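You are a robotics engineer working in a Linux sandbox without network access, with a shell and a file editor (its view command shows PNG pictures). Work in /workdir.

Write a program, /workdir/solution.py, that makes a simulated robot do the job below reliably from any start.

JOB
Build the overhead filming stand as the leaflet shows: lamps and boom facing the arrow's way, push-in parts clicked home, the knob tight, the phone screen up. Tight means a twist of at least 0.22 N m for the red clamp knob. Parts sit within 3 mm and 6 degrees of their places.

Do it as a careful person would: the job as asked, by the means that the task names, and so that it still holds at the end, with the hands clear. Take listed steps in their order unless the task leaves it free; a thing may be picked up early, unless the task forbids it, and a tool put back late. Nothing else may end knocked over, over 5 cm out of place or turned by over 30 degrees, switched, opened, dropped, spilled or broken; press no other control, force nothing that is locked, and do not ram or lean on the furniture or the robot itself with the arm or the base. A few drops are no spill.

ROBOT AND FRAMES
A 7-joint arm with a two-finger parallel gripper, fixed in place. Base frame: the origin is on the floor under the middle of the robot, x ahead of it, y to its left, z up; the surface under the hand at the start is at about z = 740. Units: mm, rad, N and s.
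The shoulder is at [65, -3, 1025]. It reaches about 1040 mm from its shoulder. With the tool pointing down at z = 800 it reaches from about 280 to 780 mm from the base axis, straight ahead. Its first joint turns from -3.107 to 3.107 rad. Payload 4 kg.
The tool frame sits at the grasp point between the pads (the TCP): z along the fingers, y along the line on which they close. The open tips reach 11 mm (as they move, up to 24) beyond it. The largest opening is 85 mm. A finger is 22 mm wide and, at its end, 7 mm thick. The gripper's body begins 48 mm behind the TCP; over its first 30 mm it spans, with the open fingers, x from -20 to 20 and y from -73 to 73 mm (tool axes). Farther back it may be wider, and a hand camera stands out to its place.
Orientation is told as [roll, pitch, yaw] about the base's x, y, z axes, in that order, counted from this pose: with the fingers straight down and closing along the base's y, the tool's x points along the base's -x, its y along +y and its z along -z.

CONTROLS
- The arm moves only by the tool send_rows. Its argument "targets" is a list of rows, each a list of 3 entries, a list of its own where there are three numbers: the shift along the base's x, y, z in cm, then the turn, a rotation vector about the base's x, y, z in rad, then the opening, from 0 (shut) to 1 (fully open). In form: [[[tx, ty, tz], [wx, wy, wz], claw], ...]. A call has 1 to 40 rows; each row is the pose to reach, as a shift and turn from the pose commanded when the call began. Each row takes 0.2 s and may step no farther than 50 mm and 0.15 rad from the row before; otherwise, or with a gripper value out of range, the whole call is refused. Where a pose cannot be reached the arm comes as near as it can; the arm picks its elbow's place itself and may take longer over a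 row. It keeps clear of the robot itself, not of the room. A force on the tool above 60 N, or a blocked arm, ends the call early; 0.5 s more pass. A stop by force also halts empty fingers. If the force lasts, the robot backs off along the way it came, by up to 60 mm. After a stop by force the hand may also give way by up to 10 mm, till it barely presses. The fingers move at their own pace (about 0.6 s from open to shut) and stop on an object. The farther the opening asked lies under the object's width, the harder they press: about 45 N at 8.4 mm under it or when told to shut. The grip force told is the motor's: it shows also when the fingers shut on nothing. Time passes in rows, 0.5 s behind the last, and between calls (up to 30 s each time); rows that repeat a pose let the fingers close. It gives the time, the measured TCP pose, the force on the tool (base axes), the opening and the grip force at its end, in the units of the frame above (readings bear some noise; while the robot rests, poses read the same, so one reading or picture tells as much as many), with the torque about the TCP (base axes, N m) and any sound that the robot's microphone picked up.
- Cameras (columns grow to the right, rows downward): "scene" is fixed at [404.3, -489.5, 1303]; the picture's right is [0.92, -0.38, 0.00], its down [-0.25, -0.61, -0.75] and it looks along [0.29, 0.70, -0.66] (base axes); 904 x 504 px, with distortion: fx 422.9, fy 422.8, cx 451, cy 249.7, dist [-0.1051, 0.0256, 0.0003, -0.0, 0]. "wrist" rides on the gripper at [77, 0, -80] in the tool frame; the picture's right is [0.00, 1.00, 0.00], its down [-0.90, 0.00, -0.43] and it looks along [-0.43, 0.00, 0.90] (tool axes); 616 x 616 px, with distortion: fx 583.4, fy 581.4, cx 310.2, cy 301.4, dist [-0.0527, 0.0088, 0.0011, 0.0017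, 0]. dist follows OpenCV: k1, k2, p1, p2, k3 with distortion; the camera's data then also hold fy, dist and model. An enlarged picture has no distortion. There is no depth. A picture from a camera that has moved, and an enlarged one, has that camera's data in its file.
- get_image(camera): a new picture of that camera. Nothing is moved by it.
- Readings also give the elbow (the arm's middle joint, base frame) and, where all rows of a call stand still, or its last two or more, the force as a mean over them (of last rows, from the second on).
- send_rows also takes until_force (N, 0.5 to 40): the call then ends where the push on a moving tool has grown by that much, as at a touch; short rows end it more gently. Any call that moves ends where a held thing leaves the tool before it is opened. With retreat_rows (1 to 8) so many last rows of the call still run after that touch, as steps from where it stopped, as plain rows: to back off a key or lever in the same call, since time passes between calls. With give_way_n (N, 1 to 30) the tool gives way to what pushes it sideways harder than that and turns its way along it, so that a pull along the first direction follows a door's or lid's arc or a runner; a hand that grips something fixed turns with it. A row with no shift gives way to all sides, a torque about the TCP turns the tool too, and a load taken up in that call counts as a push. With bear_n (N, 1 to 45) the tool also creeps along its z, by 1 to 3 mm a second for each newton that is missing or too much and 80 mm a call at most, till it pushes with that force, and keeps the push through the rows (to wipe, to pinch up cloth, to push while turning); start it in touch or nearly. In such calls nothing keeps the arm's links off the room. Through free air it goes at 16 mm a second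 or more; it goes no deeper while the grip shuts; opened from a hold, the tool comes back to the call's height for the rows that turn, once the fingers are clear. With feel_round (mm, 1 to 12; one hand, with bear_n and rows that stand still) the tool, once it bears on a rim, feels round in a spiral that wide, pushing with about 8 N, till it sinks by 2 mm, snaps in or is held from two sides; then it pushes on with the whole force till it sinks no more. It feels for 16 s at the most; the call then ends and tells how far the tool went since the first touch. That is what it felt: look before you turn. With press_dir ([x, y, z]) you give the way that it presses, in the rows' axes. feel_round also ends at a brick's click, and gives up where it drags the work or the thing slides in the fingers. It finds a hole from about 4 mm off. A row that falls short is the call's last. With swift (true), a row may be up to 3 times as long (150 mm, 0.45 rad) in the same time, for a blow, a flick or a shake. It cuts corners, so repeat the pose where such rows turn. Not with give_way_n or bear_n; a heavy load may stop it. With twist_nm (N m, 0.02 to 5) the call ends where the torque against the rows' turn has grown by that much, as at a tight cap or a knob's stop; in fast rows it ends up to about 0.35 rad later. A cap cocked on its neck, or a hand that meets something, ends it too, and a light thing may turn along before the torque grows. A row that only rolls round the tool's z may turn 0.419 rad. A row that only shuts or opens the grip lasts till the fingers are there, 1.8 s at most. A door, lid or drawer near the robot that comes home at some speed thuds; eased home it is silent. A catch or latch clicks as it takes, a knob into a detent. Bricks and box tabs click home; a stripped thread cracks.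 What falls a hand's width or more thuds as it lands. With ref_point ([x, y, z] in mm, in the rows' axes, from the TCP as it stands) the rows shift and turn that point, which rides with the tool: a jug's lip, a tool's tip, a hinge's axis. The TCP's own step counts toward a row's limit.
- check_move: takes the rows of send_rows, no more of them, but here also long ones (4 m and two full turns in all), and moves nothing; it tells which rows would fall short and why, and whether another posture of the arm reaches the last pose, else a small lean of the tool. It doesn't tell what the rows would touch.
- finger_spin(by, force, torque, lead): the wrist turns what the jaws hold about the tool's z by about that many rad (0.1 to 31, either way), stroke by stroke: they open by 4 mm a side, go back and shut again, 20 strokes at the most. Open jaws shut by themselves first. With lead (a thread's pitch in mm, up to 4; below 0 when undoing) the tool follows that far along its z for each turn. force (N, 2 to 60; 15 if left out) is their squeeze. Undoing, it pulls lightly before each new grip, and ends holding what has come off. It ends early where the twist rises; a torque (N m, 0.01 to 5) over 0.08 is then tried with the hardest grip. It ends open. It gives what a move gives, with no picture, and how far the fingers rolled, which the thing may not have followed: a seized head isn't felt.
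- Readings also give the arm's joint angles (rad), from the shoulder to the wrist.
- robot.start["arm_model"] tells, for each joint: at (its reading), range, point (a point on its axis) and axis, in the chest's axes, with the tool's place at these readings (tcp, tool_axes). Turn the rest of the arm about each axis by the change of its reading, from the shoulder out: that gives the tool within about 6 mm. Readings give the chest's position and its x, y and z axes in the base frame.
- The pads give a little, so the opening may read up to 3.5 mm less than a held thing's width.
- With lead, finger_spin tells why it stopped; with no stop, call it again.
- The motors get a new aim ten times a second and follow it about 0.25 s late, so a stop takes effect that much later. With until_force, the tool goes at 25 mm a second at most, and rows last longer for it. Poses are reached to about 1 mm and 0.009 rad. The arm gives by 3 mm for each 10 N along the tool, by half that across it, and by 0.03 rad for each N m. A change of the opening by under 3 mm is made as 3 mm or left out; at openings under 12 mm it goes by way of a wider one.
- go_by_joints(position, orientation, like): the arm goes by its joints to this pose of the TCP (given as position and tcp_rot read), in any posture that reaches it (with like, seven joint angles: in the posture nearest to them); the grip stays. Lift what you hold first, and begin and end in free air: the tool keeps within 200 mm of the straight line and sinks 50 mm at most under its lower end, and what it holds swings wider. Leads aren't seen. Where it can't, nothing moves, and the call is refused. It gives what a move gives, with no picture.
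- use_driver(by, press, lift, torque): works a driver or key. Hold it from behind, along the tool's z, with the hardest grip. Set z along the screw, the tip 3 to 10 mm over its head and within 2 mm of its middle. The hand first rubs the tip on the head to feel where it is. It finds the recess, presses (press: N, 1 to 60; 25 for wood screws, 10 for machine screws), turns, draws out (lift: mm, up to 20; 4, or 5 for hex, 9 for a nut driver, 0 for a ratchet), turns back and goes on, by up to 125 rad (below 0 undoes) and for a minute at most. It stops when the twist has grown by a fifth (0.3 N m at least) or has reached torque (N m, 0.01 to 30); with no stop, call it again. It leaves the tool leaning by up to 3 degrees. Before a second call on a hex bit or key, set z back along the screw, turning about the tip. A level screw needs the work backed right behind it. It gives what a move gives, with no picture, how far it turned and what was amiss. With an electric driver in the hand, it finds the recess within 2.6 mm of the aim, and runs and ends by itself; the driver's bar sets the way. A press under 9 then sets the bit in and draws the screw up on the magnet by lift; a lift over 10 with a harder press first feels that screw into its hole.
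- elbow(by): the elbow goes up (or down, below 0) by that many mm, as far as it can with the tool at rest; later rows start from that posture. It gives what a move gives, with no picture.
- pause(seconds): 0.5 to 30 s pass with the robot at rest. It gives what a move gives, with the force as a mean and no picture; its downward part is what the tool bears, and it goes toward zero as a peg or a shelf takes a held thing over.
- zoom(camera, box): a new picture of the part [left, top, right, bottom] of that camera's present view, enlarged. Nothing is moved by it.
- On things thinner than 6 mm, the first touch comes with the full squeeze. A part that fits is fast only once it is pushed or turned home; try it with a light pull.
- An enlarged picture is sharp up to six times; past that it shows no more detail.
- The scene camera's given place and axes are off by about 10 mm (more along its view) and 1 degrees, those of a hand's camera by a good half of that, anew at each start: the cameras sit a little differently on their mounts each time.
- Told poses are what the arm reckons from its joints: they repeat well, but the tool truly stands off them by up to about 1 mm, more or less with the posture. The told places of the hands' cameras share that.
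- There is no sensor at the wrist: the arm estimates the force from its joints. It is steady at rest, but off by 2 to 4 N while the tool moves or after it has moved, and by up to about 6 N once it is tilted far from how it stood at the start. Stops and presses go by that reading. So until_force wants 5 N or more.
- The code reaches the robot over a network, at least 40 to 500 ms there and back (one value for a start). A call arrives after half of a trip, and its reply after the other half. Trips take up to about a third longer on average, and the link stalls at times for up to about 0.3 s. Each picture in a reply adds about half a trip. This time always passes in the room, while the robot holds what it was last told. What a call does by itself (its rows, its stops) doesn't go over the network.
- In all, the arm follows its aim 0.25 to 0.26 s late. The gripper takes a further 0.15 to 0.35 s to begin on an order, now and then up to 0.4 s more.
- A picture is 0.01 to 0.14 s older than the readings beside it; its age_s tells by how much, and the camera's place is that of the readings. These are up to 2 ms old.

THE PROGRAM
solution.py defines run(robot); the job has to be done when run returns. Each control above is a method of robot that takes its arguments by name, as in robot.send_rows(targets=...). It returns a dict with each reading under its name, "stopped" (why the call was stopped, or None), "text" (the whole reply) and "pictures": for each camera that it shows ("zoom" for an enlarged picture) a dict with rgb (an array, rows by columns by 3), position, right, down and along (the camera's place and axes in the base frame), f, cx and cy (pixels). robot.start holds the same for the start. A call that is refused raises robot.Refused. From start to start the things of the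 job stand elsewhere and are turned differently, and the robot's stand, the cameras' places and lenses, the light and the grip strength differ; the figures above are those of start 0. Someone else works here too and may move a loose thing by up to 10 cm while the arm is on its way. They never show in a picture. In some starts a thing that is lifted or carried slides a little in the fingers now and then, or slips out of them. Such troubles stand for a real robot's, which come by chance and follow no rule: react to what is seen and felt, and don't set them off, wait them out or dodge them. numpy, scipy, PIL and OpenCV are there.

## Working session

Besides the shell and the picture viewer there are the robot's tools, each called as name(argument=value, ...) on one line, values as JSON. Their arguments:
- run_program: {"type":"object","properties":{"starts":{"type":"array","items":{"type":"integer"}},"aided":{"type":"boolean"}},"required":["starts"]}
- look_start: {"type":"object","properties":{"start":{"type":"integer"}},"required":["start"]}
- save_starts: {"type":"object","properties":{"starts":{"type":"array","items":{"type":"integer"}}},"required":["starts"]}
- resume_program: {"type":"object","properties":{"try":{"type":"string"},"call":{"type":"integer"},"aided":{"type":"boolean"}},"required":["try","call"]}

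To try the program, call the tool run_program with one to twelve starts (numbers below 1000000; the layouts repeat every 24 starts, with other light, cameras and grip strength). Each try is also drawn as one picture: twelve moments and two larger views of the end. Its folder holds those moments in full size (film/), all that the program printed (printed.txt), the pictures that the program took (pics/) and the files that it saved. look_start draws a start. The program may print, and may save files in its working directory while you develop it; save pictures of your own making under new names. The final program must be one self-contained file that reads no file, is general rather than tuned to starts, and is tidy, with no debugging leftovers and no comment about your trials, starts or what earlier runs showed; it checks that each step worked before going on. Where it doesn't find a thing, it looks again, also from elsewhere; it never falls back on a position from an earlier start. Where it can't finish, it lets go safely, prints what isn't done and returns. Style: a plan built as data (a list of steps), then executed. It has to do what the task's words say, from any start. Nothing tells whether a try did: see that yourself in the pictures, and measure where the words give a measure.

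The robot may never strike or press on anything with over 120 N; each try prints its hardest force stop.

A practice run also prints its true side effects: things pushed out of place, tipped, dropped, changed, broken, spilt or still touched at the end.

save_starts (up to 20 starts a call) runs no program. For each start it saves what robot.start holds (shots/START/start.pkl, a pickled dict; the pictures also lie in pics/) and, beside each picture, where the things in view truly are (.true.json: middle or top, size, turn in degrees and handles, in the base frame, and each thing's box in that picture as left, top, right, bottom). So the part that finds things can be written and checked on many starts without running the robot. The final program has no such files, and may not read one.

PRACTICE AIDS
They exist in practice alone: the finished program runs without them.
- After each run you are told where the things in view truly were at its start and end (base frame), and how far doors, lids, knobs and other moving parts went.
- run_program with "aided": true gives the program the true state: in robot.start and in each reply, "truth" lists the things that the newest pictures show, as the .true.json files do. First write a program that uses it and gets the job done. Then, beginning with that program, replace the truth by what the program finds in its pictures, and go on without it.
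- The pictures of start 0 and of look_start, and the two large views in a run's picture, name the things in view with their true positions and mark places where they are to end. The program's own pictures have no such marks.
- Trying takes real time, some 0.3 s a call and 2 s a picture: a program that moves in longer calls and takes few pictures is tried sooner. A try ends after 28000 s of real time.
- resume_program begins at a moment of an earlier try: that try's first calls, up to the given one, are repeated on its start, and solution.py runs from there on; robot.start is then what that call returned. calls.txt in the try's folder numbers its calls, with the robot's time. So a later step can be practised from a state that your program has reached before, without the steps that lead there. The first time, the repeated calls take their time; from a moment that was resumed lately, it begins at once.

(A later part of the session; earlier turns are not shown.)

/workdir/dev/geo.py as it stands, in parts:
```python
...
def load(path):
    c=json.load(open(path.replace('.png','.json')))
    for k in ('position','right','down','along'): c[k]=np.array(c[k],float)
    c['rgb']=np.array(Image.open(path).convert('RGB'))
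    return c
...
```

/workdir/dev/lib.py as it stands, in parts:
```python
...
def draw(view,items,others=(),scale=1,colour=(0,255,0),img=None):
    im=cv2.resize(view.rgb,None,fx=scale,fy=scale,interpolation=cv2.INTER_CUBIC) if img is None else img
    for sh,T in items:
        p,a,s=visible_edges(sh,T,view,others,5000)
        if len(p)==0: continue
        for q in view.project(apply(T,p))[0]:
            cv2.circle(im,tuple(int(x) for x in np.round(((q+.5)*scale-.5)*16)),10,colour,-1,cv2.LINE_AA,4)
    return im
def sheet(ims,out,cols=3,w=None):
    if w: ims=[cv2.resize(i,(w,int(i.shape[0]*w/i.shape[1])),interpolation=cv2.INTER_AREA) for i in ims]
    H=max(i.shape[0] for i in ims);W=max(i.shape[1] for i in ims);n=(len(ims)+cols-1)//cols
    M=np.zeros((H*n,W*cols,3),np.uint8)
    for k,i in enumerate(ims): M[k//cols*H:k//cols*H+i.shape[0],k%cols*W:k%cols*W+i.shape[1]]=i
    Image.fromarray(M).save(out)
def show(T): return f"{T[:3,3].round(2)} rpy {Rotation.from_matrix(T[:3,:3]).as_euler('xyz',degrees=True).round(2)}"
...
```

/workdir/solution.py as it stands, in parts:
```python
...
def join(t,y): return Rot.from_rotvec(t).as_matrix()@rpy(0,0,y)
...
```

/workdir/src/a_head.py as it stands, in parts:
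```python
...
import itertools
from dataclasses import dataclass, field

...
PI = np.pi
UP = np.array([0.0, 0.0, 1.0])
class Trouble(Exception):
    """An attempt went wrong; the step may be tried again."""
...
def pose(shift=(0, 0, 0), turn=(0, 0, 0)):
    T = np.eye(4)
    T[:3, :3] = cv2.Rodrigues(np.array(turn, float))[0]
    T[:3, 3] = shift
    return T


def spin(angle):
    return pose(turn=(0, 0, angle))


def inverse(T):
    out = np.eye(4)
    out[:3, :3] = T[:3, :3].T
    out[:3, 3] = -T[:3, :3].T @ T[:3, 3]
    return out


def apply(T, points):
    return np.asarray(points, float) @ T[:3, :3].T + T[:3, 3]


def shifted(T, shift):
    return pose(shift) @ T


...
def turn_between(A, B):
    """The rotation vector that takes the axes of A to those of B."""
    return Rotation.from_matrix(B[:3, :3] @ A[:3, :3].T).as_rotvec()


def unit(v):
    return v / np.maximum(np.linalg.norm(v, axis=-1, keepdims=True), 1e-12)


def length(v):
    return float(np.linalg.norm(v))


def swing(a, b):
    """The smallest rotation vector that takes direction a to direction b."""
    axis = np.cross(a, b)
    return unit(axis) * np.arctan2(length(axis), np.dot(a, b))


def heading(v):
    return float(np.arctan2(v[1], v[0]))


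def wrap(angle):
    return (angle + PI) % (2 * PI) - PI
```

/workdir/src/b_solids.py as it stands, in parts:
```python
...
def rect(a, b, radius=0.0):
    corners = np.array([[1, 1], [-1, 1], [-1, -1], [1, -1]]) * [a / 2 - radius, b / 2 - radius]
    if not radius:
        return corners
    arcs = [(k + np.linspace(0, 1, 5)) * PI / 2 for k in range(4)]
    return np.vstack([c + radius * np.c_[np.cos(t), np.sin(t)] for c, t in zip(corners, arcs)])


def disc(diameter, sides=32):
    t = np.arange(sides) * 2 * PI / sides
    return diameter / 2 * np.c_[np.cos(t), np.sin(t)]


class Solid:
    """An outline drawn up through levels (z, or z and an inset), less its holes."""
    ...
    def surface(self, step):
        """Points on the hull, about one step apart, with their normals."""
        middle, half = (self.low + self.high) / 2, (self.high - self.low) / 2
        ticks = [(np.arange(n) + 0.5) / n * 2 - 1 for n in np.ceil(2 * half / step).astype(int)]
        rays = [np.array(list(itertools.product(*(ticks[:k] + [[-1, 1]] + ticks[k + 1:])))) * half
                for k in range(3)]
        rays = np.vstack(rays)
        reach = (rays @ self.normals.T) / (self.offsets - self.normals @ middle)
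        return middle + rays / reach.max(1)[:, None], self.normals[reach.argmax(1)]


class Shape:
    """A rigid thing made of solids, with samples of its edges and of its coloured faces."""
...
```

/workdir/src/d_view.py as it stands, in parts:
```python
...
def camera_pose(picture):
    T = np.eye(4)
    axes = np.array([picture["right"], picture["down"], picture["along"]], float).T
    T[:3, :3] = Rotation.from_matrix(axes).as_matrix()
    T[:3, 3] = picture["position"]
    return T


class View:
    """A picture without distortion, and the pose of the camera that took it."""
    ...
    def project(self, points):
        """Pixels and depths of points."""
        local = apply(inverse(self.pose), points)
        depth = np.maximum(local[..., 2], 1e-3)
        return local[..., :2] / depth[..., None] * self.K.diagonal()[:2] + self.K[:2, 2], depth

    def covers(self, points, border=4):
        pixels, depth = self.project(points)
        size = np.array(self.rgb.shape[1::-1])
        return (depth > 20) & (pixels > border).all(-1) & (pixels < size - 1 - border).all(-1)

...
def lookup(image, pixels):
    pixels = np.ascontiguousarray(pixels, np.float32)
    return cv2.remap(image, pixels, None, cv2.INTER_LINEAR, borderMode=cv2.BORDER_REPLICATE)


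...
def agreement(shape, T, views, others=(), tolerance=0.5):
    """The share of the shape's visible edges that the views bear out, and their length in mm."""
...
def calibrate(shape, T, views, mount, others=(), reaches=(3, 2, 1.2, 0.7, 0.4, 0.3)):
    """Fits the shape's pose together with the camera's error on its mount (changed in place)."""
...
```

View /workdir/dev/a.png

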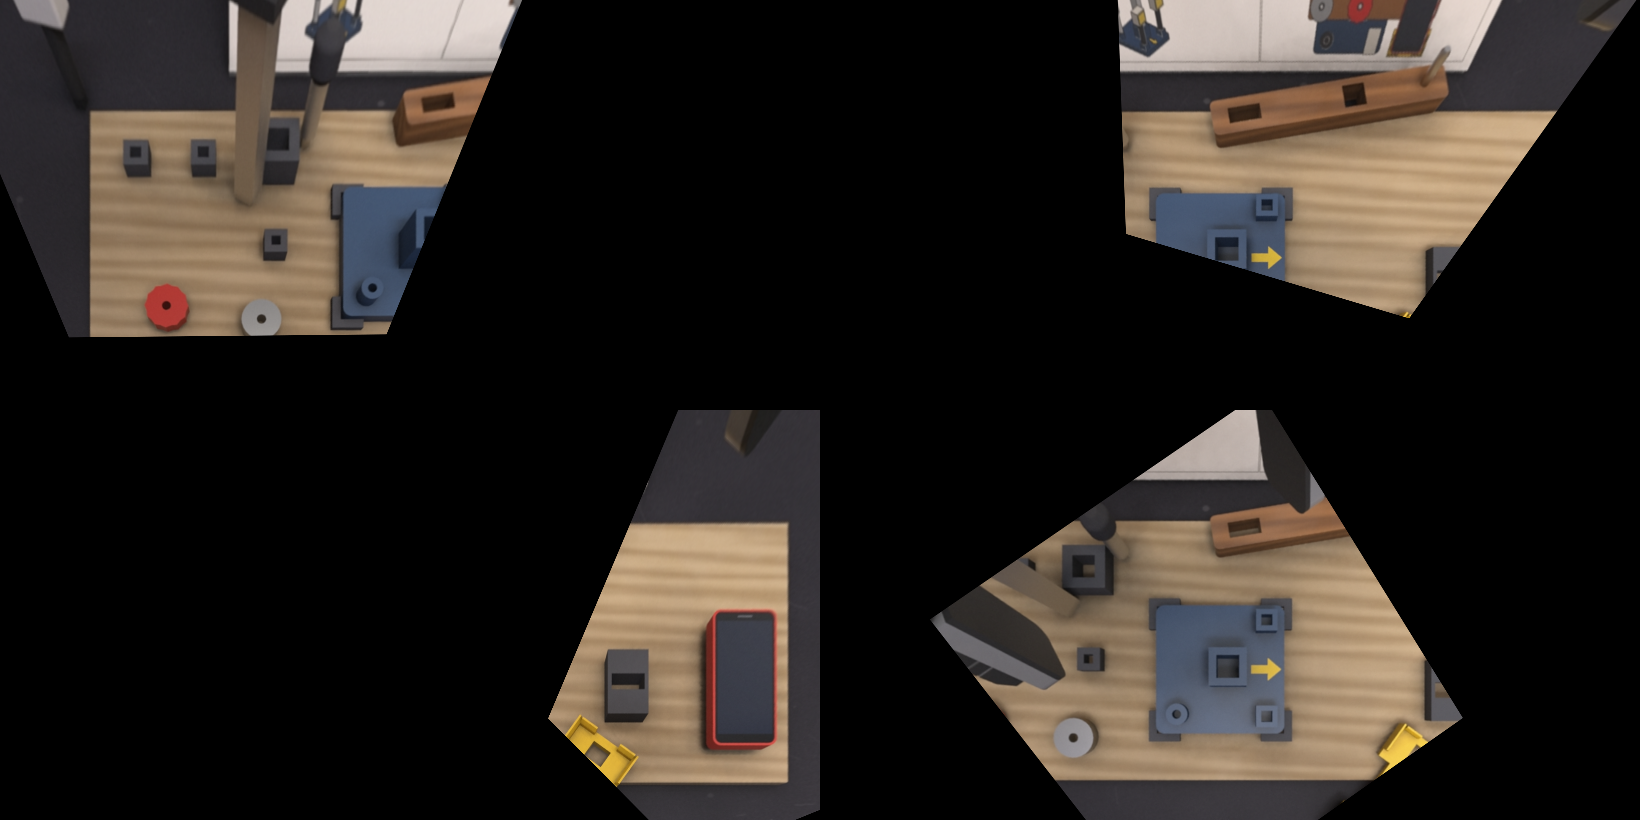

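```bash
cd /workdir; cat > src/c_models.py <<'E'
# ---------------------------------------------------------------- the kit

def block(a, b, levels, at=(0, 0), colour=None, holes=()):
    return Solid(rect(a, b), levels, at, colour, holes)


def socket(outer, inner, levels, at, colour):
    return Solid(outer, levels, at, colour, [Solid(inner, levels, at)])


def foot_shape():
    """Origin under the plate's middle, x along the arrow. The whole stand is told in this frame."""
    return Shape([
        Solid(rect(124, 124, 8), [0, 12], colour="blue"),
        socket(rect(34, 34), rect(20.3, 20.3), [12, 40], (8, 0), "blue"),
        socket(rect(20, 20), rect(10.3, 10.3), [12, 25], (44, 45), "blue"),
        socket(rect(20, 20), rect(10.3, 10.3), [12, 25], (44, -45), "blue"),
        socket(disc(20), disc(8.3), [12, 25], (-40, -43), "blue"),
        block(16, 8, [12, 12.3], (38, 0), "yellow"),
        Solid([[13, 0], [0, 11], [0, -11]], [12, 12.3], (46, 0), "yellow")])


def board_shape():
    """The parts board with its holders, in the foot's frame."""
    brackets = [block(a, b, [0, 5], (sx * (70 - a / 2), sy * (70 - b / 2)), "dark")
                for sx in (1, -1) for sy in (1, -1) for a, b in ((30, 8), (8, 30))]
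    return Shape([
        block(700, 260, [-BOARD_THICKNESS, 0], (38, 20), "wood"), *brackets,
        socket(rect(22, 22), rect(9, 9), [0, 12], (-127, 10), "dark"),
        socket(rect(40, 40), rect(21, 21), [0, 24], (-127, 95), "dark"),
        socket(rect(24, 24), rect(11, 11), [0, 12], (-197, 95), "dark"),
        socket(rect(24, 24), rect(11, 11), [0, 12], (-262, 95), "dark"),
        socket(rect(38, 60), rect(31, 15), [0, 13], (223, -20), "dark"),
        block(40, 96, [0, 9], (328, -20), "dark")], 5.0)


def microphone_shape():
    return Shape([
        Solid(disc(8, 16), [0, 12]),
        Solid(disc(15), [12, 55], colour="steel"),
        Solid(disc(24), [(55, 3.5), 61, 78, (81.5, 2.8), (84, 8)], colour="dark")], 1.5)


def lamp_shape():
    """The light faces along x."""
    head = [(64, 2.5), (64.7, 0.7), 66.5, 89.5, (91.3, 0.7), (92, 2.5)]
    return Shape([
        block(10, 10, [0, 12]),
        Solid(disc(16), [12, 64], colour="dark"),
        Solid(rect(22, 36, 2.6), head, colour="white"),
        block(0.4, 30, [67, 89], (11.2, 0), "yellow")], 1.5)


def column_shape():
    return Shape([
        block(20, 20, [(0, 0.8), 0.8, 133], colour="steel"),
        block(34, 34, [133, 141], colour="dark"),
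        block(20, 20, [141, 156.5, (159, 1.6)], colour="steel"),
        Solid(disc(7.6, 16), [159, 166, (167.5, 1.2)])], 1.5)


def boom_shape():
    """Origin under the square hole; the slot lies along x, the pin behind."""
    holes = [block(20.3, 20.3, [0, 20]), block(30.3, 14.3, [0, 20], (104, 0))]
    return Shape([
        Solid(rect(222, 32, 6), [0, 20], (23, 0), "brown", holes),
        Solid(disc(8, 16), [20, 51, (54, 1.5)], (-68, 0))])


def knob_shape():
    star = disc(42, 24)
    star[1::2] *= 39 / 42
    teeth = [Solid(star[[k - 1, k, k + 1]], [3, 14], colour="red") for k in range(0, 24, 2)]
    bore = [Solid(disc(8.5), [0, 14])]
    return Shape([Solid(star[1::2], [3, 14], colour="red", holes=bore), *teeth,
                  Solid(disc(34), [0, 3], colour="red", holes=bore)], 1.5)


def weight_shape():
    return Shape([socket(disc(38), disc(9), [0, 14], (0, 0), "grey")], 1.5)


def cradle_shape():
    solids = [block(30, 14, [0, 12]), block(40, 56, [12, 17], colour="yellow")]
    for sy in (1, -1):
        window = block(20, 17, [12, 17], (0, sy * 50))
        solids.append(block(67, 38.5, [12, 17], (0, sy * 47.25), "yellow", [window]))
        for sx in (1, -1):
            solids.append(block(2, 30.5, [17, 23.5], (sx * 32.5, sy * 51.25)))
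            solids.append(block(17, 2, [17, 23.5], (sx * 21.5, sy * 65.5)))
    return Shape(solids)


def phone_shape():
    """The speaker's slit lies along y."""
    return Shape([
        Solid(rect(58, 124, 7.5), [0, 8], colour="red"),
        Solid(rect(53.5, 119.5, 5), [8, 8.2], colour="glass"),
        block(14, 1.6, [8.2, 8.4], (0, 56))])


BOARD_THICKNESS = 9.0
FOOT, BOARD = foot_shape(), board_shape()
TABLE = Shape([block(1800, 700, [-40, -BOARD_THICKNESS], (38, 70))], 60.0)
LEAFLET = Shape([block(420, 305, [-3, 0], (0, 152.5))], 6.0)
LEAFLET_PLACE = pose((38, 197, -7), (PI / 3, 0, 0))
EASEL = Shape([block(420, 192, [-BOARD_THICKNESS, -6], (38, 293))], 8.0)
WALL = Shape([block(1800, 40, [-40, 900], (38, 450))], 60.0)
SHAPES = {"microphone": microphone_shape(), "lamp": lamp_shape(), "column": column_shape(),
          "boom": boom_shape(), "knob": knob_shape(), "weight": weight_shape(),
          "cradle": cradle_shape(), "phone": phone_shape()}


# ---------------------------------------------------------------- the hand

OPEN = 85.0
WRIST = 310.0
CAMERA_PLACE = np.array([77.0, 0.0, -80.0])
CAMERA_PITCH = 0.445
DOWN = pose(turn=(0, PI, 0))


def tip_reach(gap):
    """How far the finger tips stand out beyond the TCP at an opening."""
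    return 11 + float(np.sqrt(57.1 ** 2 - (37.6 - (OPEN - gap) / 2) ** 2)) - 43


@cache
def hand_shape(gap):
    """Fingers, linkage, body, cameras and wrist at an opening in whole mm, in the tool's frame."""
    tip, half = tip_reach(gap), gap / 2
    solids = [Solid(disc(84, 12), [-150, -66]), Solid(disc(100, 12), [-WRIST - 45, -140]),
              block(40, 2 * max(64, half + 31), [-98, -48]), block(45, 96, [-190, -140], (57, 0))]
    for side in (1, -1):
        solids += [block(22, 7.5, [tip - 38, tip], (0, side * (half + 3.75))),
                   block(22, 15, [tip - 42, tip - 22], (0, side * (half + 8))),
                   block(40, 31, [tip - 62, tip - 38], (0, side * (half + 16))),
                   block(70, 46, [-122, -68], (side * 75, 0))]
    return Shape(solids, 7.0)


E
sed -i 's/^from dataclasses import dataclass, field/from dataclasses import dataclass, field\nfrom functools import cache/' src/a_head.py
cat > src/f_arm.py <<'E'
# ---------------------------------------------------------------- the arm

UPPER_ARM, FOREARM = 420.8, 314.4
LONGEST_REACH, SHORTEST_REACH = 726.0, 300.0
WRIST_BEND = 1.98


def tool_pose(reading):
    T = pose(reading["position"])
    T[:3, :3] = Rotation.from_euler("xyz", reading["tcp_rot"]).as_matrix() @ DOWN[:3, :3]
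    return T


def lean_and_yaw(T):
    """The tool's turn as a lean of its z from straight down, after a turn about the vertical."""
    lean = swing(-UP, T[:3, 2])
    return lean, heading(-(pose(turn=-lean) @ T)[:3, 0])


def leaning(position, lean, yaw):
    return pose(position, lean) @ spin(yaw) @ DOWN


def between(A, B, extra_turns=0, step=40.0, turn=0.13):
    """Poses from A (left out) to B. The way bends round the robot, and may add full turns of yaw."""
    (lean_a, yaw_a), (lean_b, yaw_b) = lean_and_yaw(A), lean_and_yaw(B)
    a, b = A[:3, 3], B[:3, 3]
    yaw = wrap(yaw_b - yaw_a) + 2 * PI * extra_turns
    sweep = wrap(heading(b) - heading(a))
    sweep *= abs(sweep) > 0.3
    end = apply(spin(-sweep), b)
    count = int(max((length(end - a) + abs(sweep) * 800) / step, (abs(yaw) + length(lean_b - lean_a)) / turn)) + 1
    return [leaning(apply(spin(u * sweep), a + u * (end - a)), lean_a + u * (lean_b - lean_a), yaw_a + u * yaw)
            for u in np.arange(1, count + 1) / count]


class Arm:
    """The robot's controls, in terms of tool poses."""

    def __init__(self, robot):
        self.robot = robot
        self.reading = robot.start
        self.aim = tool_pose(robot.start)
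        self.opening = OPEN
        self.mount = np.eye(4)
        self.camera = inverse(self.aim) @ camera_pose(robot.start["pictures"]["wrist"])
        self.lens = View(robot.start["pictures"]["wrist"])
        chest = np.array(robot.start["chest position"], float)
        self.shoulder = chest + np.array(robot.start["arm_model"]["point"][0]) * [1, 1, 0]

    @property
    def tool(self):
        return tool_pose(self.reading)

    @property
    def gap(self):
        return self.reading["finger_gap"]

    def posture(self, T):
        """Wrist, elbow and spare reach in mm for a tool pose, with the elbow straight up."""
        wrist = T[:3, 3] - WRIST * T[:3, 2]
        far = length(wrist - self.shoulder)
        out = (wrist - self.shoulder) / far
        along = min((far ** 2 + UPPER_ARM ** 2 - FOREARM ** 2) / (2 * far), UPPER_ARM)
        elbow = self.shoulder + along * out + np.sqrt(UPPER_ARM ** 2 - along ** 2) * unit(UP - out[2] * out)
        bend = np.arccos(np.clip(unit(wrist - elbow) @ T[:3, 2], -1, 1))
        return wrist, elbow, min(LONGEST_REACH - far, far - SHORTEST_REACH, (WRIST_BEND - bend) * 150)

    def spare(self, T):
        return self.posture(T)[2]

    def roll(self, T):
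        """About the last joint's angle at a tool pose."""
        wrist, elbow, _ = self.posture(T)
        side = unit(np.cross(UP, wrist - self.shoulder))
        side = pose(turn=swing(unit(wrist - elbow), T[:3, 2]))[:3, :3] @ side
        return np.arctan2(-side @ T[:3, 0], -side @ T[:3, 1])

    def rows(self, poses, start):
        rows, last = [], np.zeros(3)
        for T in poses:
            turn = turn_between(start, T)
            last = min((turn + 2 * PI * k * unit(turn) for k in (0, -1, 1)), key=lambda w: length(w - last))
            rows.append([((T[:3, 3] - start[:3, 3]) / 10).tolist(), last.tolist(), self.opening / OPEN])
        return rows

    def call(self, control, **arguments):
        self.reading = getattr(self.robot, control)(**arguments)
        self.aim = self.tool
        return self.reading

    def send(self, poses, **options):
        self.call("send_rows", targets=self.rows(poses, self.aim), **options)
        if not self.reading["stopped"] and length(self.tool[:3, 3] - poses[-1][:3, 3]) < 3:
            self.aim = poses[-1]
        return self.reading

    def follow(self, poses):
        """Moves through free air."""
        poses = [*poses, poses[-1]]
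        for first in range(0, len(poses), 20):
            if self.send(poses[first:first + 20])["stopped"]:
                raise Trouble(f"a move was stopped: {self.reading['stopped']}")
        if length(self.tool[:3, 3] - poses[-1][:3, 3]) > 4 or length(turn_between(self.tool, poses[-1])) > 0.04:
            raise Trouble("the arm fell short of a pose")

    def turns_to(self, poses):
        """How many full turns must be added to a way to keep the last joint in its range."""
        angles = self.reading["joint angles"]
        now = angles[6] + wrap(self.roll(self.aim) - angles[6])
        end = now + np.unwrap([self.roll(T) for T in (self.aim, *poses)])[-1] - self.roll(self.aim)
        return -int(np.round(end / (2 * PI)))

    def view(self, picture):
        tool = camera_pose(picture) @ inverse(self.camera)
        return View(picture, self.mount, [(hand_shape(round(self.gap)), tool)])

    def look(self, points=None, margin=8.0):
        """A picture from the wrist camera, enlarged to the points if any are given."""
        if points is None:
            return self.view(self.robot.get_image(camera="wrist")["pictures"]["wrist"])
        self.lens.told, self.lens.mount = self.tool @ self.camera, self.mount
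        pixels, depth = self.lens.project(points)
        size = np.array(self.lens.rgb.shape[1::-1])
        low, high = pixels.min(0).clip(0, size), pixels.max(0).clip(0, size)
        half = (high - low).max() / 2 + margin * self.lens.K[0, 0] / np.median(depth)
        half = np.clip(half, size.min() / 11, size.min() / 2)
        middle = ((low + high) / 2).clip(half, size - half)
        box = [int(v) for v in np.r_[middle - half, middle + half]]
        return self.view(self.robot.zoom(camera="wrist", box=box)["pictures"]["zoom"])


def viewing(target, distance, bearing, slant):
    """The tool pose from which the camera looks at a point along a bearing, slant off the vertical."""
    T = spin(bearing) @ pose(turn=(0, CAMERA_PITCH - slant, 0)) @ DOWN
    sight = apply(spin(bearing), (np.sin(slant), 0, -np.cos(slant)))
    return shifted(T, target - distance * sight - T[:3, :3] @ CAMERA_PLACE)


E
cat > src/e_search.py <<'E'
# ---------------------------------------------------------------- finding the foot

TABLE_HEIGHT = 740.0
WARMTH = {"wood": 0.45, "blue": -0.5, "yellow": 1.3, "dark": 0.0}


def spot_foot(view, middle, radius, cell, yaws, extent):
    """The foot's rough pose and its merit, by matching warm and cold colours on the table's plane.

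    extent is the half size of the piece of board round the foot that is matched.
    """
    height = TABLE_HEIGHT + BOARD_THICKNESS
    ticks = np.arange(-radius - extent, radius + extent, cell)
    ground = np.stack([*np.meshgrid(ticks, ticks), np.zeros((len(ticks),) * 2)], -1) + [*middle[:2], height + 8]
    tone = view.tone(1.6)
    warmth = lookup(tone[..., 0] - tone[..., 2], view.project(ground)[0]).clip(-0.8, 1.2)
    seen = view.covers(ground)
    if not seen.any():
        return np.eye(4), 0.0
    warmth[~seen] = np.median(warmth[seen])
    side = int(extent / cell)
    best = np.eye(4), 0.0
    for yaw in yaws:
        pattern = np.zeros((2 * side + 1,) * 2, np.float32)
        for solid in (*BOARD.solids, *FOOT.solids):
            hull = cv2.convexHull(np.int32(16 * (apply(spin(yaw), solid.corners)[:, :2] / cell + side)))
            cv2.fillConvexPoly(pattern, hull, WARMTH[solid.colour], shift=4)
        pattern -= cv2.blur(pattern, (side // 2 * 2 + 1,) * 2)
        merit = cv2.matchTemplate(warmth, pattern - pattern.mean(), cv2.TM_CCORR) / (pattern ** 2).sum()
        row, column = np.unravel_index(merit.argmax(), merit.shape)
        if merit[row, column] > best[1]:
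            best = pose([*ground[row + side, column + side, :2], height], (0, 0, yaw)), float(merit[row, column])
    return best


E
cat > dev/t4.py <<'E'
exec(open('/workdir/dev/lib.py').read())
import time
for s in range(12):
    st=pickle.load(open(f'shots/{s}/start.pkl','rb')); v=View(st['pictures']['scene'])
    t=time.time(); T,m=spot_foot(v,(0,0),800,6.0,np.radians(np.arange(0,360,3)),420)
    ph=[x for x in json.load(open(f'shots/{s}/pics/000_scene.true.json'))['things'] if 'phone' in x['name'] and 'red' in x['name']][0]
    Tt=pose(np.array(ph['centre'])-[0,0,13],(0,0,np.radians(ph['yaw'])))@pose((-328,20,0))
    class R: start=st
    a=Arm(R)
    print(s,show(inverse(Tt)@T),round(m,2),round(time.time()-t,1),'roll',round(a.roll(a.aim),2),st['joint angles'][6],round(a.spare(a.aim)),show(a.camera))
E
python3 dev/t4.py
```

```text
0 [-7. -1.  0.] rpy [ 0.  0. -0.] 0.75 0.2 roll -2.1 2.1 105 [ 76.8  -0.7 -81.3] rpy [-25.49   0.06  89.91]
1 [45. 27.  0.] rpy [0. 0. 3.] 0.7 0.2 roll 2.75 -2.512 90 [ 76.5   -0.08 -80.5 ] rpy [-25.45  -0.05  90.  ]
2 [-3.  5.  0.] rpy [ 0.  0. -0.] 0.75 0.2 roll -2.54 2.403 74 [ 78.02  -0.06 -80.78] rpy [-25.52   0.08  90.05]
3 [3. 9. 0.] rpy [ 0.  0. -0.] 0.71 0.2 roll -2.61 2.431 101 [ 76.94  -0.82 -81.05] rpy [-25.41   0.05  90.05]
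4 [-11.  -7.   0.] rpy [ 0.  0. -0.] 0.69 0.2 roll -2.67 2.492 98 [ 77.    -0.68 -81.1 ] rpy [-25.49  -0.08  89.99]
5 [21.  9.  0.] rpy [ 0.  0. -0.] 0.72 0.2 roll 2.64 -2.41 110 [ 77.24  -0.3  -80.87] rpy [-25.38   0.02  90.01]
6 [-7. -7.  0.] rpy [ 0.  0. -0.] 0.57 0.2 roll 2.5 -2.316 78 [ 76.34  -0.16 -80.55] rpy [-25.52  -0.03  89.98]
7 [  3. -13.   0.] rpy [ 0.  0. -0.] 0.71 0.3 roll -2.89 2.487 75 [ 77.64  -0.24 -80.76] rpy [-25.56   0.05  89.96]
8 [-25.  -1.   0.] rpy [ 0.  0. -0.] 0.75 0.2 roll -3.04 2.435 84 [ 76.34   0.3  -81.15] rpy [-25.41   0.11  89.88]
9 [51.  5.  0.] rpy [ 0.  0. -0.] 0.62 0.2 roll 2.5 -2.379 116 [ 77.3  -0.2 -80.8] rpy [-25.47   0.09  90.02]
10 [ 5. 11.  0.] rpy [ 0.  0. -0.] 0.75 0.2 roll -2.16 2.157 99 [ 77.1   -0.54 -80.9 ] rpy [-25.46   0.03  90.  ]
11 [-9. 29.  0.] rpy [ 0.  0. -0.] 0.71 0.2 roll -2.24 2.224 103 [ 76.7   0.  -81. ] rpy [-25.49  -0.1   89.94]/workdir/src/b_solids.py:73: RuntimeWarning: divide by zero encountered in divide
  reach = (rays @ self.normals.T) / (self.offsets - self.normals @ middle)
```

```bash
cd /workdir; python3 - <<'E'
import re
s=open('src/b_solids.py').read()
s=s.replace('''        middle, half = (self.low + self.high) / 2, (self.high - self.low) / 2
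''','''        middle, half = self.corners.mean(0), (self.high - self.low) / 2
''').replace("rays = np.vstack(rays)\n","rays = np.vstack(rays) + self.low + half - middle\n")
open('src/b_solids.py','w').write(s)
s=open('src/f_arm.py').read()
s=s.replace("np.arctan2(-side @ T[:3, 0], -side @ T[:3, 1])","np.arctan2(side @ T[:3, 0], -side @ T[:3, 1])")
open('src/f_arm.py','w').write(s)
E
cat > dev/build.py <<'E'
import glob,sys
s=''.join(open(f).read() for f in sorted(glob.glob('/workdir/src/*.py')))
for f in sys.argv[1:]: s+='\n\n'+open(f).read()
open('/workdir/solution.py','w').write(s.rstrip()+'\n')
E
cat > dev/x_survey.py <<'E'
import pickle
def run(robot):
    arm=Arm(robot); log=[]
    def go(T):
        way=between(arm.aim,T); way=between(arm.aim,T,arm.turns_to(way))
        try: arm.follow(way)
        except Trouble as e: print(e,arm.reading['text'])
        print(round(arm.spare(T)),round(arm.roll(T),2),arm.reading['joint angles'],(arm.tool[:3,3]-T[:3,3]).round(1),turn_between(T,arm.tool).round(3))
    def keep(kind,v):
        log.append(dict(kind=kind,K=v.K,told=v.told,tool=arm.tool,gap=arm.gap,jpg=cv2.imencode('.png',v.rgb)[1])); return v
    F,m=spot_foot(View(robot.start['pictures']['scene']),(0,0),800,6.0,np.radians(np.arange(0,360,3)),420)
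    out=heading(F[:3,1])
    up=arm.aim.copy(); up[2,3]=max(up[2,3],1040); go(up)
    c=apply(F,(0,0,20))
    go(viewing(c,420,out+0.6,0.55))
    v=keep('first',arm.look())
    F,m=spot_foot(v,F[:3,3],90,1.5,heading(F[:3,0])+np.radians(np.arange(-8,9,2)),90); print(m,F[:3,3])
    F=calibrate(FOOT,F,[v],arm.mount.copy(),reaches=(8,5,3,2,1)); print(agreement(FOOT,F,[v]))
    c=apply(F,(0,0,20)); V=[]
    for b,sl in [(0.6,0.85),(1.6,0.05),(np.pi,0.15),(-1.6,0.75),(-0.5,0.4)]:
        go(viewing(c,370 if sl<.6 else 430,out+b,sl)); V.append(keep('foot',arm.look(apply(F,FOOT.corners),15)))
    F=calibrate(FOOT,F,V,arm.mount,reaches=(10,8,6,4,3,2,1.2,.7,.4)); print(F[:3,3],heading(F[:3,0]),agreement(FOOT,F,V))
    for x,y,b,sl in [(340,60,-.6,.45),(160,60,-.5,.4),(-20,60,-.3,.4),(-200,60,-.2,.4),(-380,120,-.1,.5),(-330,-100,-.3,.2),(-150,-130,-.3,.15),(40,-130,-.4,.15),(260,-120,-.7,.15)]:
        p=apply(F,(x,y,20)); T=viewing(p,450,heading(p)-.35,sl)
        while arm.spare(T)<10: sl+=.05; T=viewing(p,450,heading(p)-.35,sl)
        print(x,y,round(sl,2),end=' '); go(T); keep('survey',arm.look())
    pickle.dump(dict(log=log,F=F,mount=arm.mount,camera=arm.camera,scene=robot.start['pictures']['scene'],truth=arm.reading.get('truth')),open('survey.pkl','wb'))
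E
python3 dev/build.py dev/x_survey.py; python3 dev/t4.py | cut -c1-90 | head -3
```

```text
0 [-7. -1.  0.] rpy [ 0.  0. -0.] 0.75 0.2 roll 2.1 2.1 105 [ 76.8  -0.7 -81.3] rpy [-25.4
1 [45. 27.  0.] rpy [0. 0. 3.] 0.7 0.2 roll -2.75 -2.512 90 [ 76.5   -0.08 -80.5 ] rpy [-2
2 [-3.  5.  0.] rpy [ 0.  0. -0.] 0.75 0.2 roll 2.54 2.403 74 [ 78.02  -0.06 -80.78] rpy [
```

run_program(starts=[2,6], aided=true)

```text
start 2: the program ran to its end; ended at 60 s after 33 calls; force stops 0; side effects: none; picture: runs/007_start2/film.png
truly, at the start (base frame, mm): steel counterweight middle [533.0, 151.0, 756.0], turned -136.0 degrees; steel counterweight middle [537.0, -75.0, 756.0], turned 53.0 degrees; wooden boom middle [691.0, -131.0, 776.0], turned -77.0 degrees; red phone middle [555.0, -285.0, 762.0], turned -90.0 degrees; small fill lamp middle [719.0, 373.0, 786.0], turned 158.0 degrees; small fill lamp middle [710.0, 286.0, 795.0], turned 17.0 degrees; small microphone middle [582.0, 229.0, 791.0], turned 141.0 degrees; square column middle [779.0, 55.0, 815.0], turned -125.0 degrees; red clamp knob middle [472.0, 246.0, 756.0], turned 29.0 degrees; yellow phone cradle middle [511.0, -152.0, 761.0], turned -90.0 degrees; blue iron foot middle [575.0, 43.0, 769.0], turned -90.0 degrees
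truly, at the end (base frame, mm): steel counterweight middle [533.0, 151.0, 756.0], turned -136.0 degrees; steel counterweight middle [537.0, -75.0, 756.0], turned 53.0 degrees; wooden boom middle [691.0, -131.0, 776.0], turned -77.0 degrees; red phone middle [555.0, -285.0, 762.0], turned -90.0 degrees; small fill lamp middle [719.0, 373.0, 786.0], turned 158.0 degrees; small fill lamp middle [710.0, 286.0, 795.0], turned 17.0 degrees; small microphone middle [582.0, 229.0, 791.0], turned 141.0 degrees; square column middle [779.0, 55.0, 815.0], turned -125.0 degrees; red clamp knob middle [472.0, 246.0, 756.0], turned 29.0 degrees; yellow phone cradle middle [511.0, -152.0, 761.0], turned -90.0 degrees; filming stand parts board middle [595.0, 5.0, 756.0], turned -90.0 degrees; blue iron foot middle [575.0, 43.0, 769.0], turned -90.0 degrees
74 2.54 [0.213, 0.271, -0.531, 1.412, 0.14, 1.494, 2.403] [ 0.1 -0.1  0. ] [0. 0. 0.]
109 -2.47 [0.213, 0.195, 0.426, 1.63, -0.166, 1.269, -2.292] [-0.3 -0.3 -0.1] [0.002 0.002 0.002]
0.787622332572937 [569.5  46.  749. ]
(0.0, 0.0)
82 -2.18 [-0.009, -0.035, 0.565, 2.105, -0.445, 0.948, -1.73] [-0.1 -0.3  0.1] [ 0.001 -0.005 -0.006]
68 -1.56 [0.51, 0.581, 0.293, 1.183, 0.227, 1.491, -1.826] [0.1 0.2 0.1] [-0.001 -0.     0.   ]
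151 -0.09 [0.028, 0.312, -0.105, 1.56, 0.082, 0.983, -0.161] [-0.5 -0.2 -0.2] [ 0.     0.005 -0.002]
32 1.25 [0.461, 0.824, -0.335, 0.74, 0.482, 1.805, 0.89] [-0.7 -0.2 -0.3] [-0.004 -0.002  0.001]
93 2.46 [-0.305, 0.49, -0.74, 1.414, 0.295, 1.389, 2.204] [-0.4 -0.2 -0.5] [ 0.001 -0.003  0.001]
[569.5  46.  749. ] -1.5358897417550101 (0.0, 0.0)
340 60 0.45 51 2.76 [-0.674, 0.635, -0.635, 0.915, 0.363, 1.682, 2.545] [-0.1 -0.5 -0.5] [0.002 0.002 0.001]
160 60 0.4 51 2.73 [-0.501, 0.55, -0.717, 1.065, 0.325, 1.672, 2.499] [-0.7 -0.1 -0.3] [ 0.    -0.004 -0.001]
-20 60 0.4 54 2.7 [-0.23, 0.538, -0.791, 1.11, 0.346, 1.663, 2.436] [ 0.1 -0.1  0.2] [-0.001 -0.003  0.   ]
-200 60 0.4 42 2.67 [0.138, 0.66, -0.808, 0.916, 0.433, 1.749, 2.407] [-0.2  0.2 -0.5] [ 0.002  0.    -0.003]
-380 120 0.55 35 2.69 [0.497, 0.799, -0.752, 0.691, 0.595, 1.698, 2.41] [-0.3  0.6 -0.6] [-0.     0.    -0.001]
-330 -100 0.25 12 2.63 [0.433, 0.723, -0.876, 0.798, 0.415, 1.934, 2.403] [-0.6  0.1  0.5] [ 0.003 -0.004 -0.001]
-150 -130 0.15 18 2.67 [-0.047, 0.555, -0.894, 1.117, 0.239, 1.874, 2.44] [-0.3 -0.7  0.1] [-0.002 -0.004  0.001]
40 -130 0.15 24 2.75 [-0.555, 0.431, -0.813, 1.264, 0.147, 1.817, 2.569] [-0.7 -0.1 -0. ] [ 0.004 -0.003  0.005]
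260 -120 0.2 22 2.8 [-0.867, 0.513, -0.646, 1.084, 0.182, 1.847, 2.635] [ 0.1 -0.5 -0.1] [0.001 0.001 0.002]

start 6: the program ran to its end; ended at 51 s after 32 calls; force stops 0; side effects: none; picture: runs/007_start6/film.png
truly, at the start (base frame, mm): steel counterweight middle [224.0, -407.0, 753.0], turned -38.0 degrees; steel counterweight middle [323.0, -453.0, 756.0], turned 157.0 degrees; wooden boom middle [31.0, -646.0, 776.0], turned -178.0 degrees; red phone middle [-235.0, -505.0, 762.0], turned -180.0 degrees; small fill lamp middle [413.0, -639.0, 786.0], turned 0.0 degrees; small fill lamp middle [357.0, -653.0, 795.0], turned -97.0 degrees; small microphone middle [263.0, -668.0, 791.0], turned -39.0 degrees; square column middle [196.0, -547.0, 833.0], turned -12.0 degrees; red clamp knob middle [304.0, -546.0, 756.0], turned 35.0 degrees; yellow phone cradle middle [-117.0, -409.0, 760.0], turned 35.0 degrees
truly, at the end (base frame, mm): steel counterweight middle [224.0, -407.0, 753.0], turned -38.0 degrees; steel counterweight middle [323.0, -453.0, 756.0], turned 157.0 degrees; wooden boom middle [31.0, -646.0, 776.0], turned -178.0 degrees; red phone middle [-235.0, -505.0, 762.0], turned -180.0 degrees; small fill lamp middle [413.0, -639.0, 786.0], turned 0.0 degrees; small fill lamp middle [357.0, -653.0, 795.0], turned -97.0 degrees; small microphone middle [263.0, -668.0, 791.0], turned -39.0 degrees; square column middle [196.0, -547.0, 833.0], turned -12.0 degrees; red clamp knob middle [304.0, -546.0, 756.0], turned 35.0 degrees; yellow phone cradle middle [-117.0, -409.0, 760.0], turned 35.0 degrees; filming stand parts board middle [55.0, -545.0, 756.0], turned -180.0 degrees; blue iron foot middle [93.0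, -525.0, 769.0], turned -180.0 degrees
78 -2.5 [-0.349, 0.464, 0.503, 1.244, -0.218, 1.484, -2.316] [0. 0. 0.] [0. 0. 0.]
109 -2.45 [-0.99, 0.239, 0.923, 1.648, -0.286, 1.295, -2.145] [ 0.1  0.2 -0.2] [ 0.002 -0.001  0.002]
0.7901955842971802 [  98.5 -533.   749. ]
(0.0, 0.0)
99 -2.2 [-1.175, 0.037, 1.007, 2.054, -0.504, 0.979, -1.667] [-0.1  0.   0.1] [-0.002 -0.004  0.002]
64 -1.52 [-0.904, 0.682, 0.71, 1.108, -0.028, 1.497, -1.614] [ 0.1  0.3 -0.8] [-0.002  0.001 -0.   ]
147 -0.07 [-1.29, 0.361, 0.279, 1.499, -0.099, 1.002, 0.01] [-0.2 -0.1 -0.6] [ 0.002  0.006 -0.002]
24 1.31 [-1.031, 0.86, -0.009, 0.627, 0.269, 1.815, 1.042] [ 0.4  0.3 -0.1] [-0.    -0.001  0.002]
89 2.48 [-1.648, 0.471, -0.342, 1.339, 0.126, 1.393, 2.384] [ 0.4  0.5 -0.3] [0.001 0.002 0.001]
[  98.5 -533.   749. ] 3.141592653589793 (0.0, 0.0)
340 60 0.45 47 2.82 [-2.086, 0.616, -0.23, 0.859, 0.133, 1.677, 2.747] [-0.2  0.4 -0.5] [ 0.002 -0.002  0.004]
160 60 0.4 46 2.83 [-1.885, 0.536, -0.309, 0.991, 0.14, 1.677, 2.74] [ 0.4 -0.2 -0.3] [ 0.002  0.001 -0.004]
-20 60 0.4 49 2.83 [-1.634, 0.517, -0.393, 1.033, 0.173, 1.665, 2.714] [-0.   0.4  0.5] [-0.001  0.    -0.001]
-200 60 0.4 35 2.82 [-1.325, 0.653, -0.438, 0.81, 0.239, 1.761, 2.688] [ 0. -0.  0.] [ 0.002 -0.003 -0.003]
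-380 120 0.55 22 2.81 [-1.031, 0.803, -0.415, 0.583, 0.351, 1.693, 2.662] [0.5 0.2 0.3] [-0.001 -0.002 -0.001]
-330 -100 0.3 21 2.8 [-1.077, 0.641, -0.546, 0.84, 0.253, 1.854, 2.658] [ 0.1 -0.1  0.5] [-0.004 -0.002 -0.004]
-150 -130 0.2 23 2.87 [-1.447, 0.461, -0.511, 1.131, 0.122, 1.824, 2.747] [ 0.1  0.3 -0.2] [-0.001 -0.005 -0.001]
40 -130 0.15 19 2.91 [-1.824, 0.414, -0.354, 1.182, 0.051, 1.85, 2.852] [0.1 0.4 0.3] [-0.003 -0.004  0.   ]
260 -120 0.2 18 2.87 [-2.168, 0.483, -0.155, 1.042, 0.005, 1.854, 2.873] [ 0.5  0.2 -0.3] [-0.005  0.     0.003]
```

```bash
cd /workdir; python3 - <<'E'
s=open('src/c_models.py').read()
i=s.index('@cache\ndef hand_shape')
s=s[:i]+'''@cache
def finger_shape(gap):
    """The fingers at an opening in whole mm, in the tool's frame."""
    tip, half = tip_reach(gap), gap / 2
    solids = []
    for side in (1, -1):
        solids += [block(22, 7.5, [tip - 38, tip], (0, side * (half + 3.75))),
                   block(22, 15, [tip - 42, tip - 22], (0, side * (half + 8))),
                   block(40, 31, [tip - 62, tip - 38], (0, side * (half + 16)))]
    return Shape(solids, 4.0)


@cache
def hand_shape(gap):
    """The fingers with their linkage, the gripper's body, the cameras and the wrist."""
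    return Shape([
        *finger_shape(gap).solids, block(40, 2 * max(64, gap / 2 + 31), [-98, -48]),
        Solid(disc(84, 12), [-150, -66]), Solid(disc(100, 12), [-WRIST - 45, -140]),
        block(220, 46, [-122, -68]), block(45, 96, [-190, -140], (57, 0))], 7.0)


'''
open('src/c_models.py','w').write(s)
s=open('src/f_arm.py').read()
s=s.replace("[(hand_shape(round(self.gap)), tool)]","[(finger_shape(round(self.gap)), tool)]")
open('src/f_arm.py','w').write(s)
E
cat >> dev/lib.py <<'E'
def loadsurvey(path):
    d=pickle.load(open(path,'rb')); d['mount']=np.eye(4); d['views']={}
    for e in d['log']:
        K=e['K']; T=e['told']
        v=View(dict(f=K[0,0],fy=K[1,1],cx=K[0,2],cy=K[1,2],rgb=cv2.imdecode(e['jpg'],1),position=T[:3,3],right=T[:3,0],down=T[:3,1],along=T[:3,2]),d['mount'],[(finger_shape(round(e['gap'])),T@inverse(d['camera']))])
        v.tool=e['tool']; d['views'].setdefault(e['kind'],[]).append(v)
    return d
E
cat > dev/t5.py <<'E'
exec(open('/workdir/dev/lib.py').read())
ims=[]
for s in (2,6):
    d=loadsurvey(f'runs/007_start{s}/survey.pkl'); V=d['views']['foot']
    for v in V[:3]: print(show(inverse(v.tool)@v.told))
    F=calibrate(FOOT,d['F'],V,d['mount'],reaches=(12,10,8,6,4,3,2,1.2,.7,.4)); print(show(F),show(d['mount']),agreement(FOOT,F,V))
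    kit=Shape(FOOT.solids+BOARD.solids,3)
    F=calibrate(kit,F,V+d['views']['survey'],d['mount'],reaches=(2,1.2,.7,.4)); print(show(F),show(d['mount']),agreement(FOOT,F,V))
    v=d['views']['survey'][3]; h=v.hand; v.hand=[]
    ims.append(draw(v,[(FOOT,F),(BOARD,F),(LEAFLET,F@LEAFLET_PLACE),*h]))
    st=pickle.load(open(f'shots/{s}/start.pkl','rb')); m=np.eye(4); sv=View(st['pictures']['scene'],m)
    T=fit(kit,F,[sv],reaches=(30,20,12,8,5,3,2)); m[:]=inverse(sv.told)@F@inverse(T)@sv.told
    im=draw(sv,[(kit,F),(hand_shape(85),tool_pose(st)),(LEAFLET,F@LEAFLET_PLACE)],scale=2.5); u,w=(sv.project(st['position'])[0]*2.5).astype(int)
    ims.append(im[max(0,w-450):,max(0,u-308):][:616,:616])
sheet(ims,'dev/a.png',2)
E
python3 dev/t5.py
```

```text
[ 76.78   0.2  -81.13] rpy [-25.34   0.12  90.03]
[ 77.76   0.69 -80.75] rpy [-25.56   0.02  89.98]
[ 76.75   0.12 -80.93] rpy [-25.55  -0.06  90.14]
[574.48  42.29 749.28] rpy [  0.25   0.12 -90.98] [-0.8   1.35  9.23] rpy [-0.07 -0.68  0.96] (np.float64(0.7908882100640072), np.float64(7166.820124240829))
[574.43  42.29 749.23] rpy [ -0.03  -0.12 -90.33] [-1.69  0.44  8.78] rpy [-0.22 -0.54  0.27] (np.float64(0.7694978796698769), np.float64(7167.639882539517))
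[ 76.08   0.41 -80.71] rpy [-25.52  -0.1   90.05]
[ 77.     0.15 -80.97] rpy [-25.57  -0.08  90.09]
[ 77.21  -0.71 -80.75] rpy [-25.39  -0.14  90.02]
[  93.87 -525.98  750.06] rpy [   0.07   -0.01 -179.58] [-1.1  -7.43 -4.8 ] rpy [-0.22  0.03 -0.64] (np.float64(0.8226905333934039), np.float64(7370.231041073372))
[  93.91 -525.91  750.02] rpy [   0.      0.07 -179.98] [-0.52 -7.37 -4.76] rpy [-0.21 -0.04 -0.26] (np.float64(0.8195212415265849), np.float64(7303.489865373684))
```

View /workdir/dev/a.png

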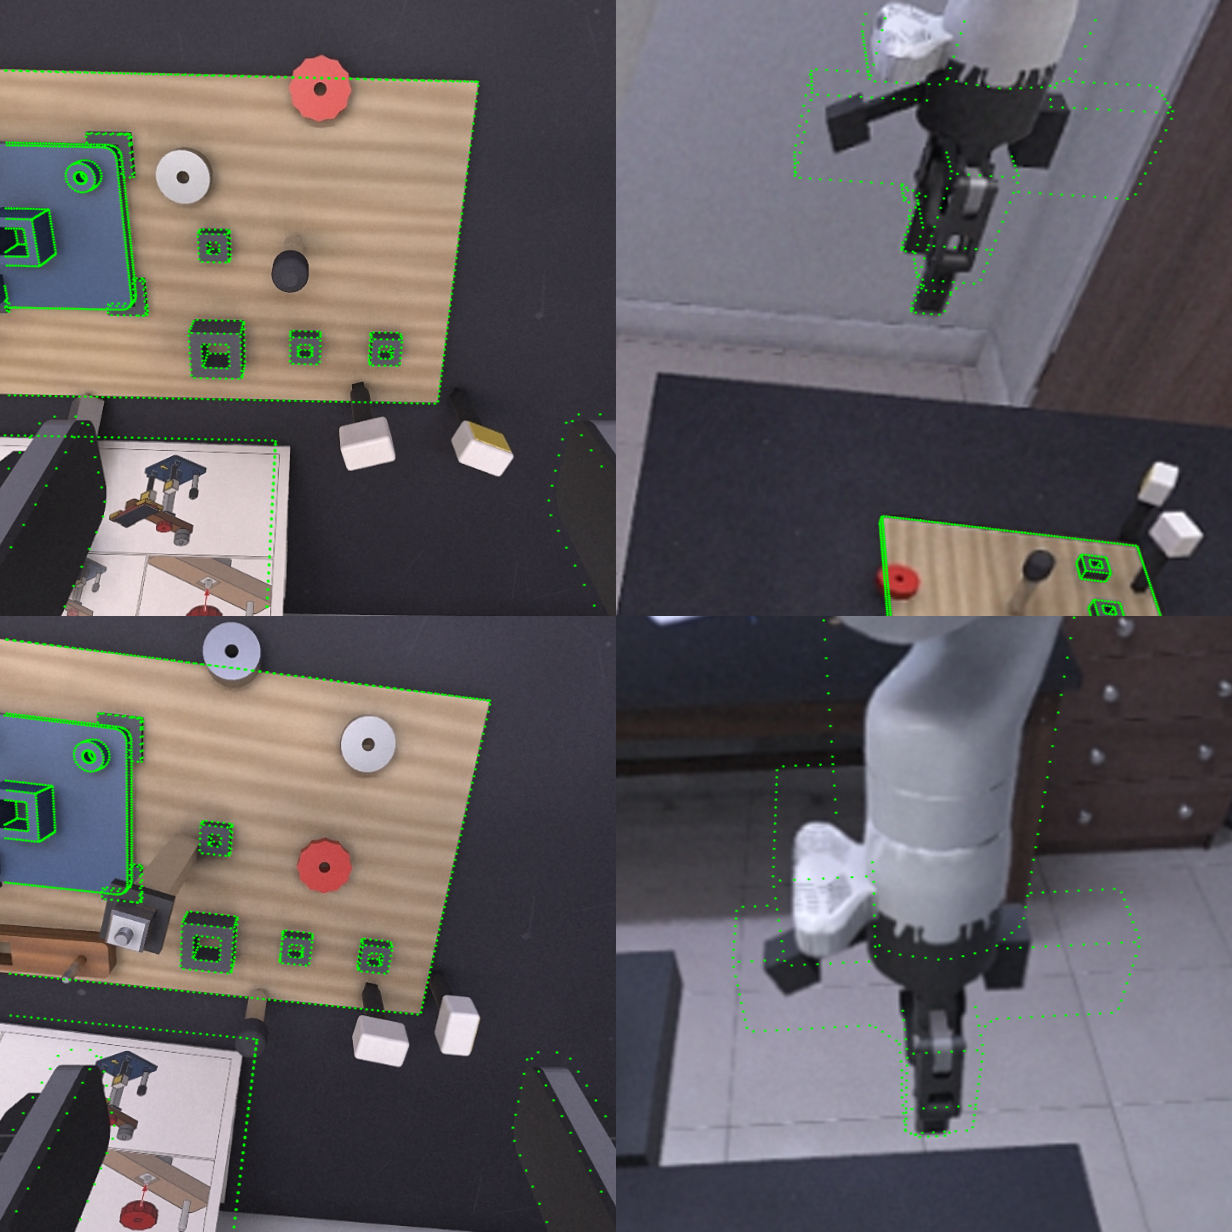

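```bash
cd /workdir; python3 - <<'E'
s=open('src/c_models.py').read()
s=s.replace("block(220, 46, [-122, -68]), block(45, 96, [-190, -140], (57, 0))","block(170, 46, [-125, -68], (17, 0)), block(45, 96, [-185, -130], (60, 0))")
open('src/c_models.py','w').write(s)
s=open('dev/x_survey.py').read()
s=s.replace("        print(round(arm.spare(T))","        if 0: print(round(arm.spare(T))").replace("print(x,y,round(sl,2),end=' '); ","")
s=s.replace("tool=arm.tool,","tool=arm.tool,aim=arm.aim,").replace("; print(m,F[:3,3])","").replace("; print(agreement(FOOT,F,[v]))","")
s=s.replace("F=calibrate(FOOT,F,[v],arm.mount.copy(),reaches=(8,5,3,2,1))","F=fit(FOOT,F,[v],reaches=(8,5,3,2,1))")
s=s.replace("    pickle.dump","""    for x,y,d,sl in [(480,0,-.3,.5),(360,280,-.3,.7),(-280,300,-.3,.7),(-450,250,-.3,.6),(-520,0,-.3,.5)]:
        p=apply(F,(x,y,20)); T=viewing(p,480,heading(p)+d,sl)
        while arm.spare(T)<10: sl+=.05; T=viewing(p,480,heading(p)+d,sl)
        if x==-280: go(viewing(apply(F,(0,0,20)),480,out-.35,.5))
        go(T); keep('wide',arm.look())
    pickle.dump""")
open('dev/x_survey.py','w').write(s)
E
python3 dev/build.py dev/x_survey.py
```

```text
(no output)
```

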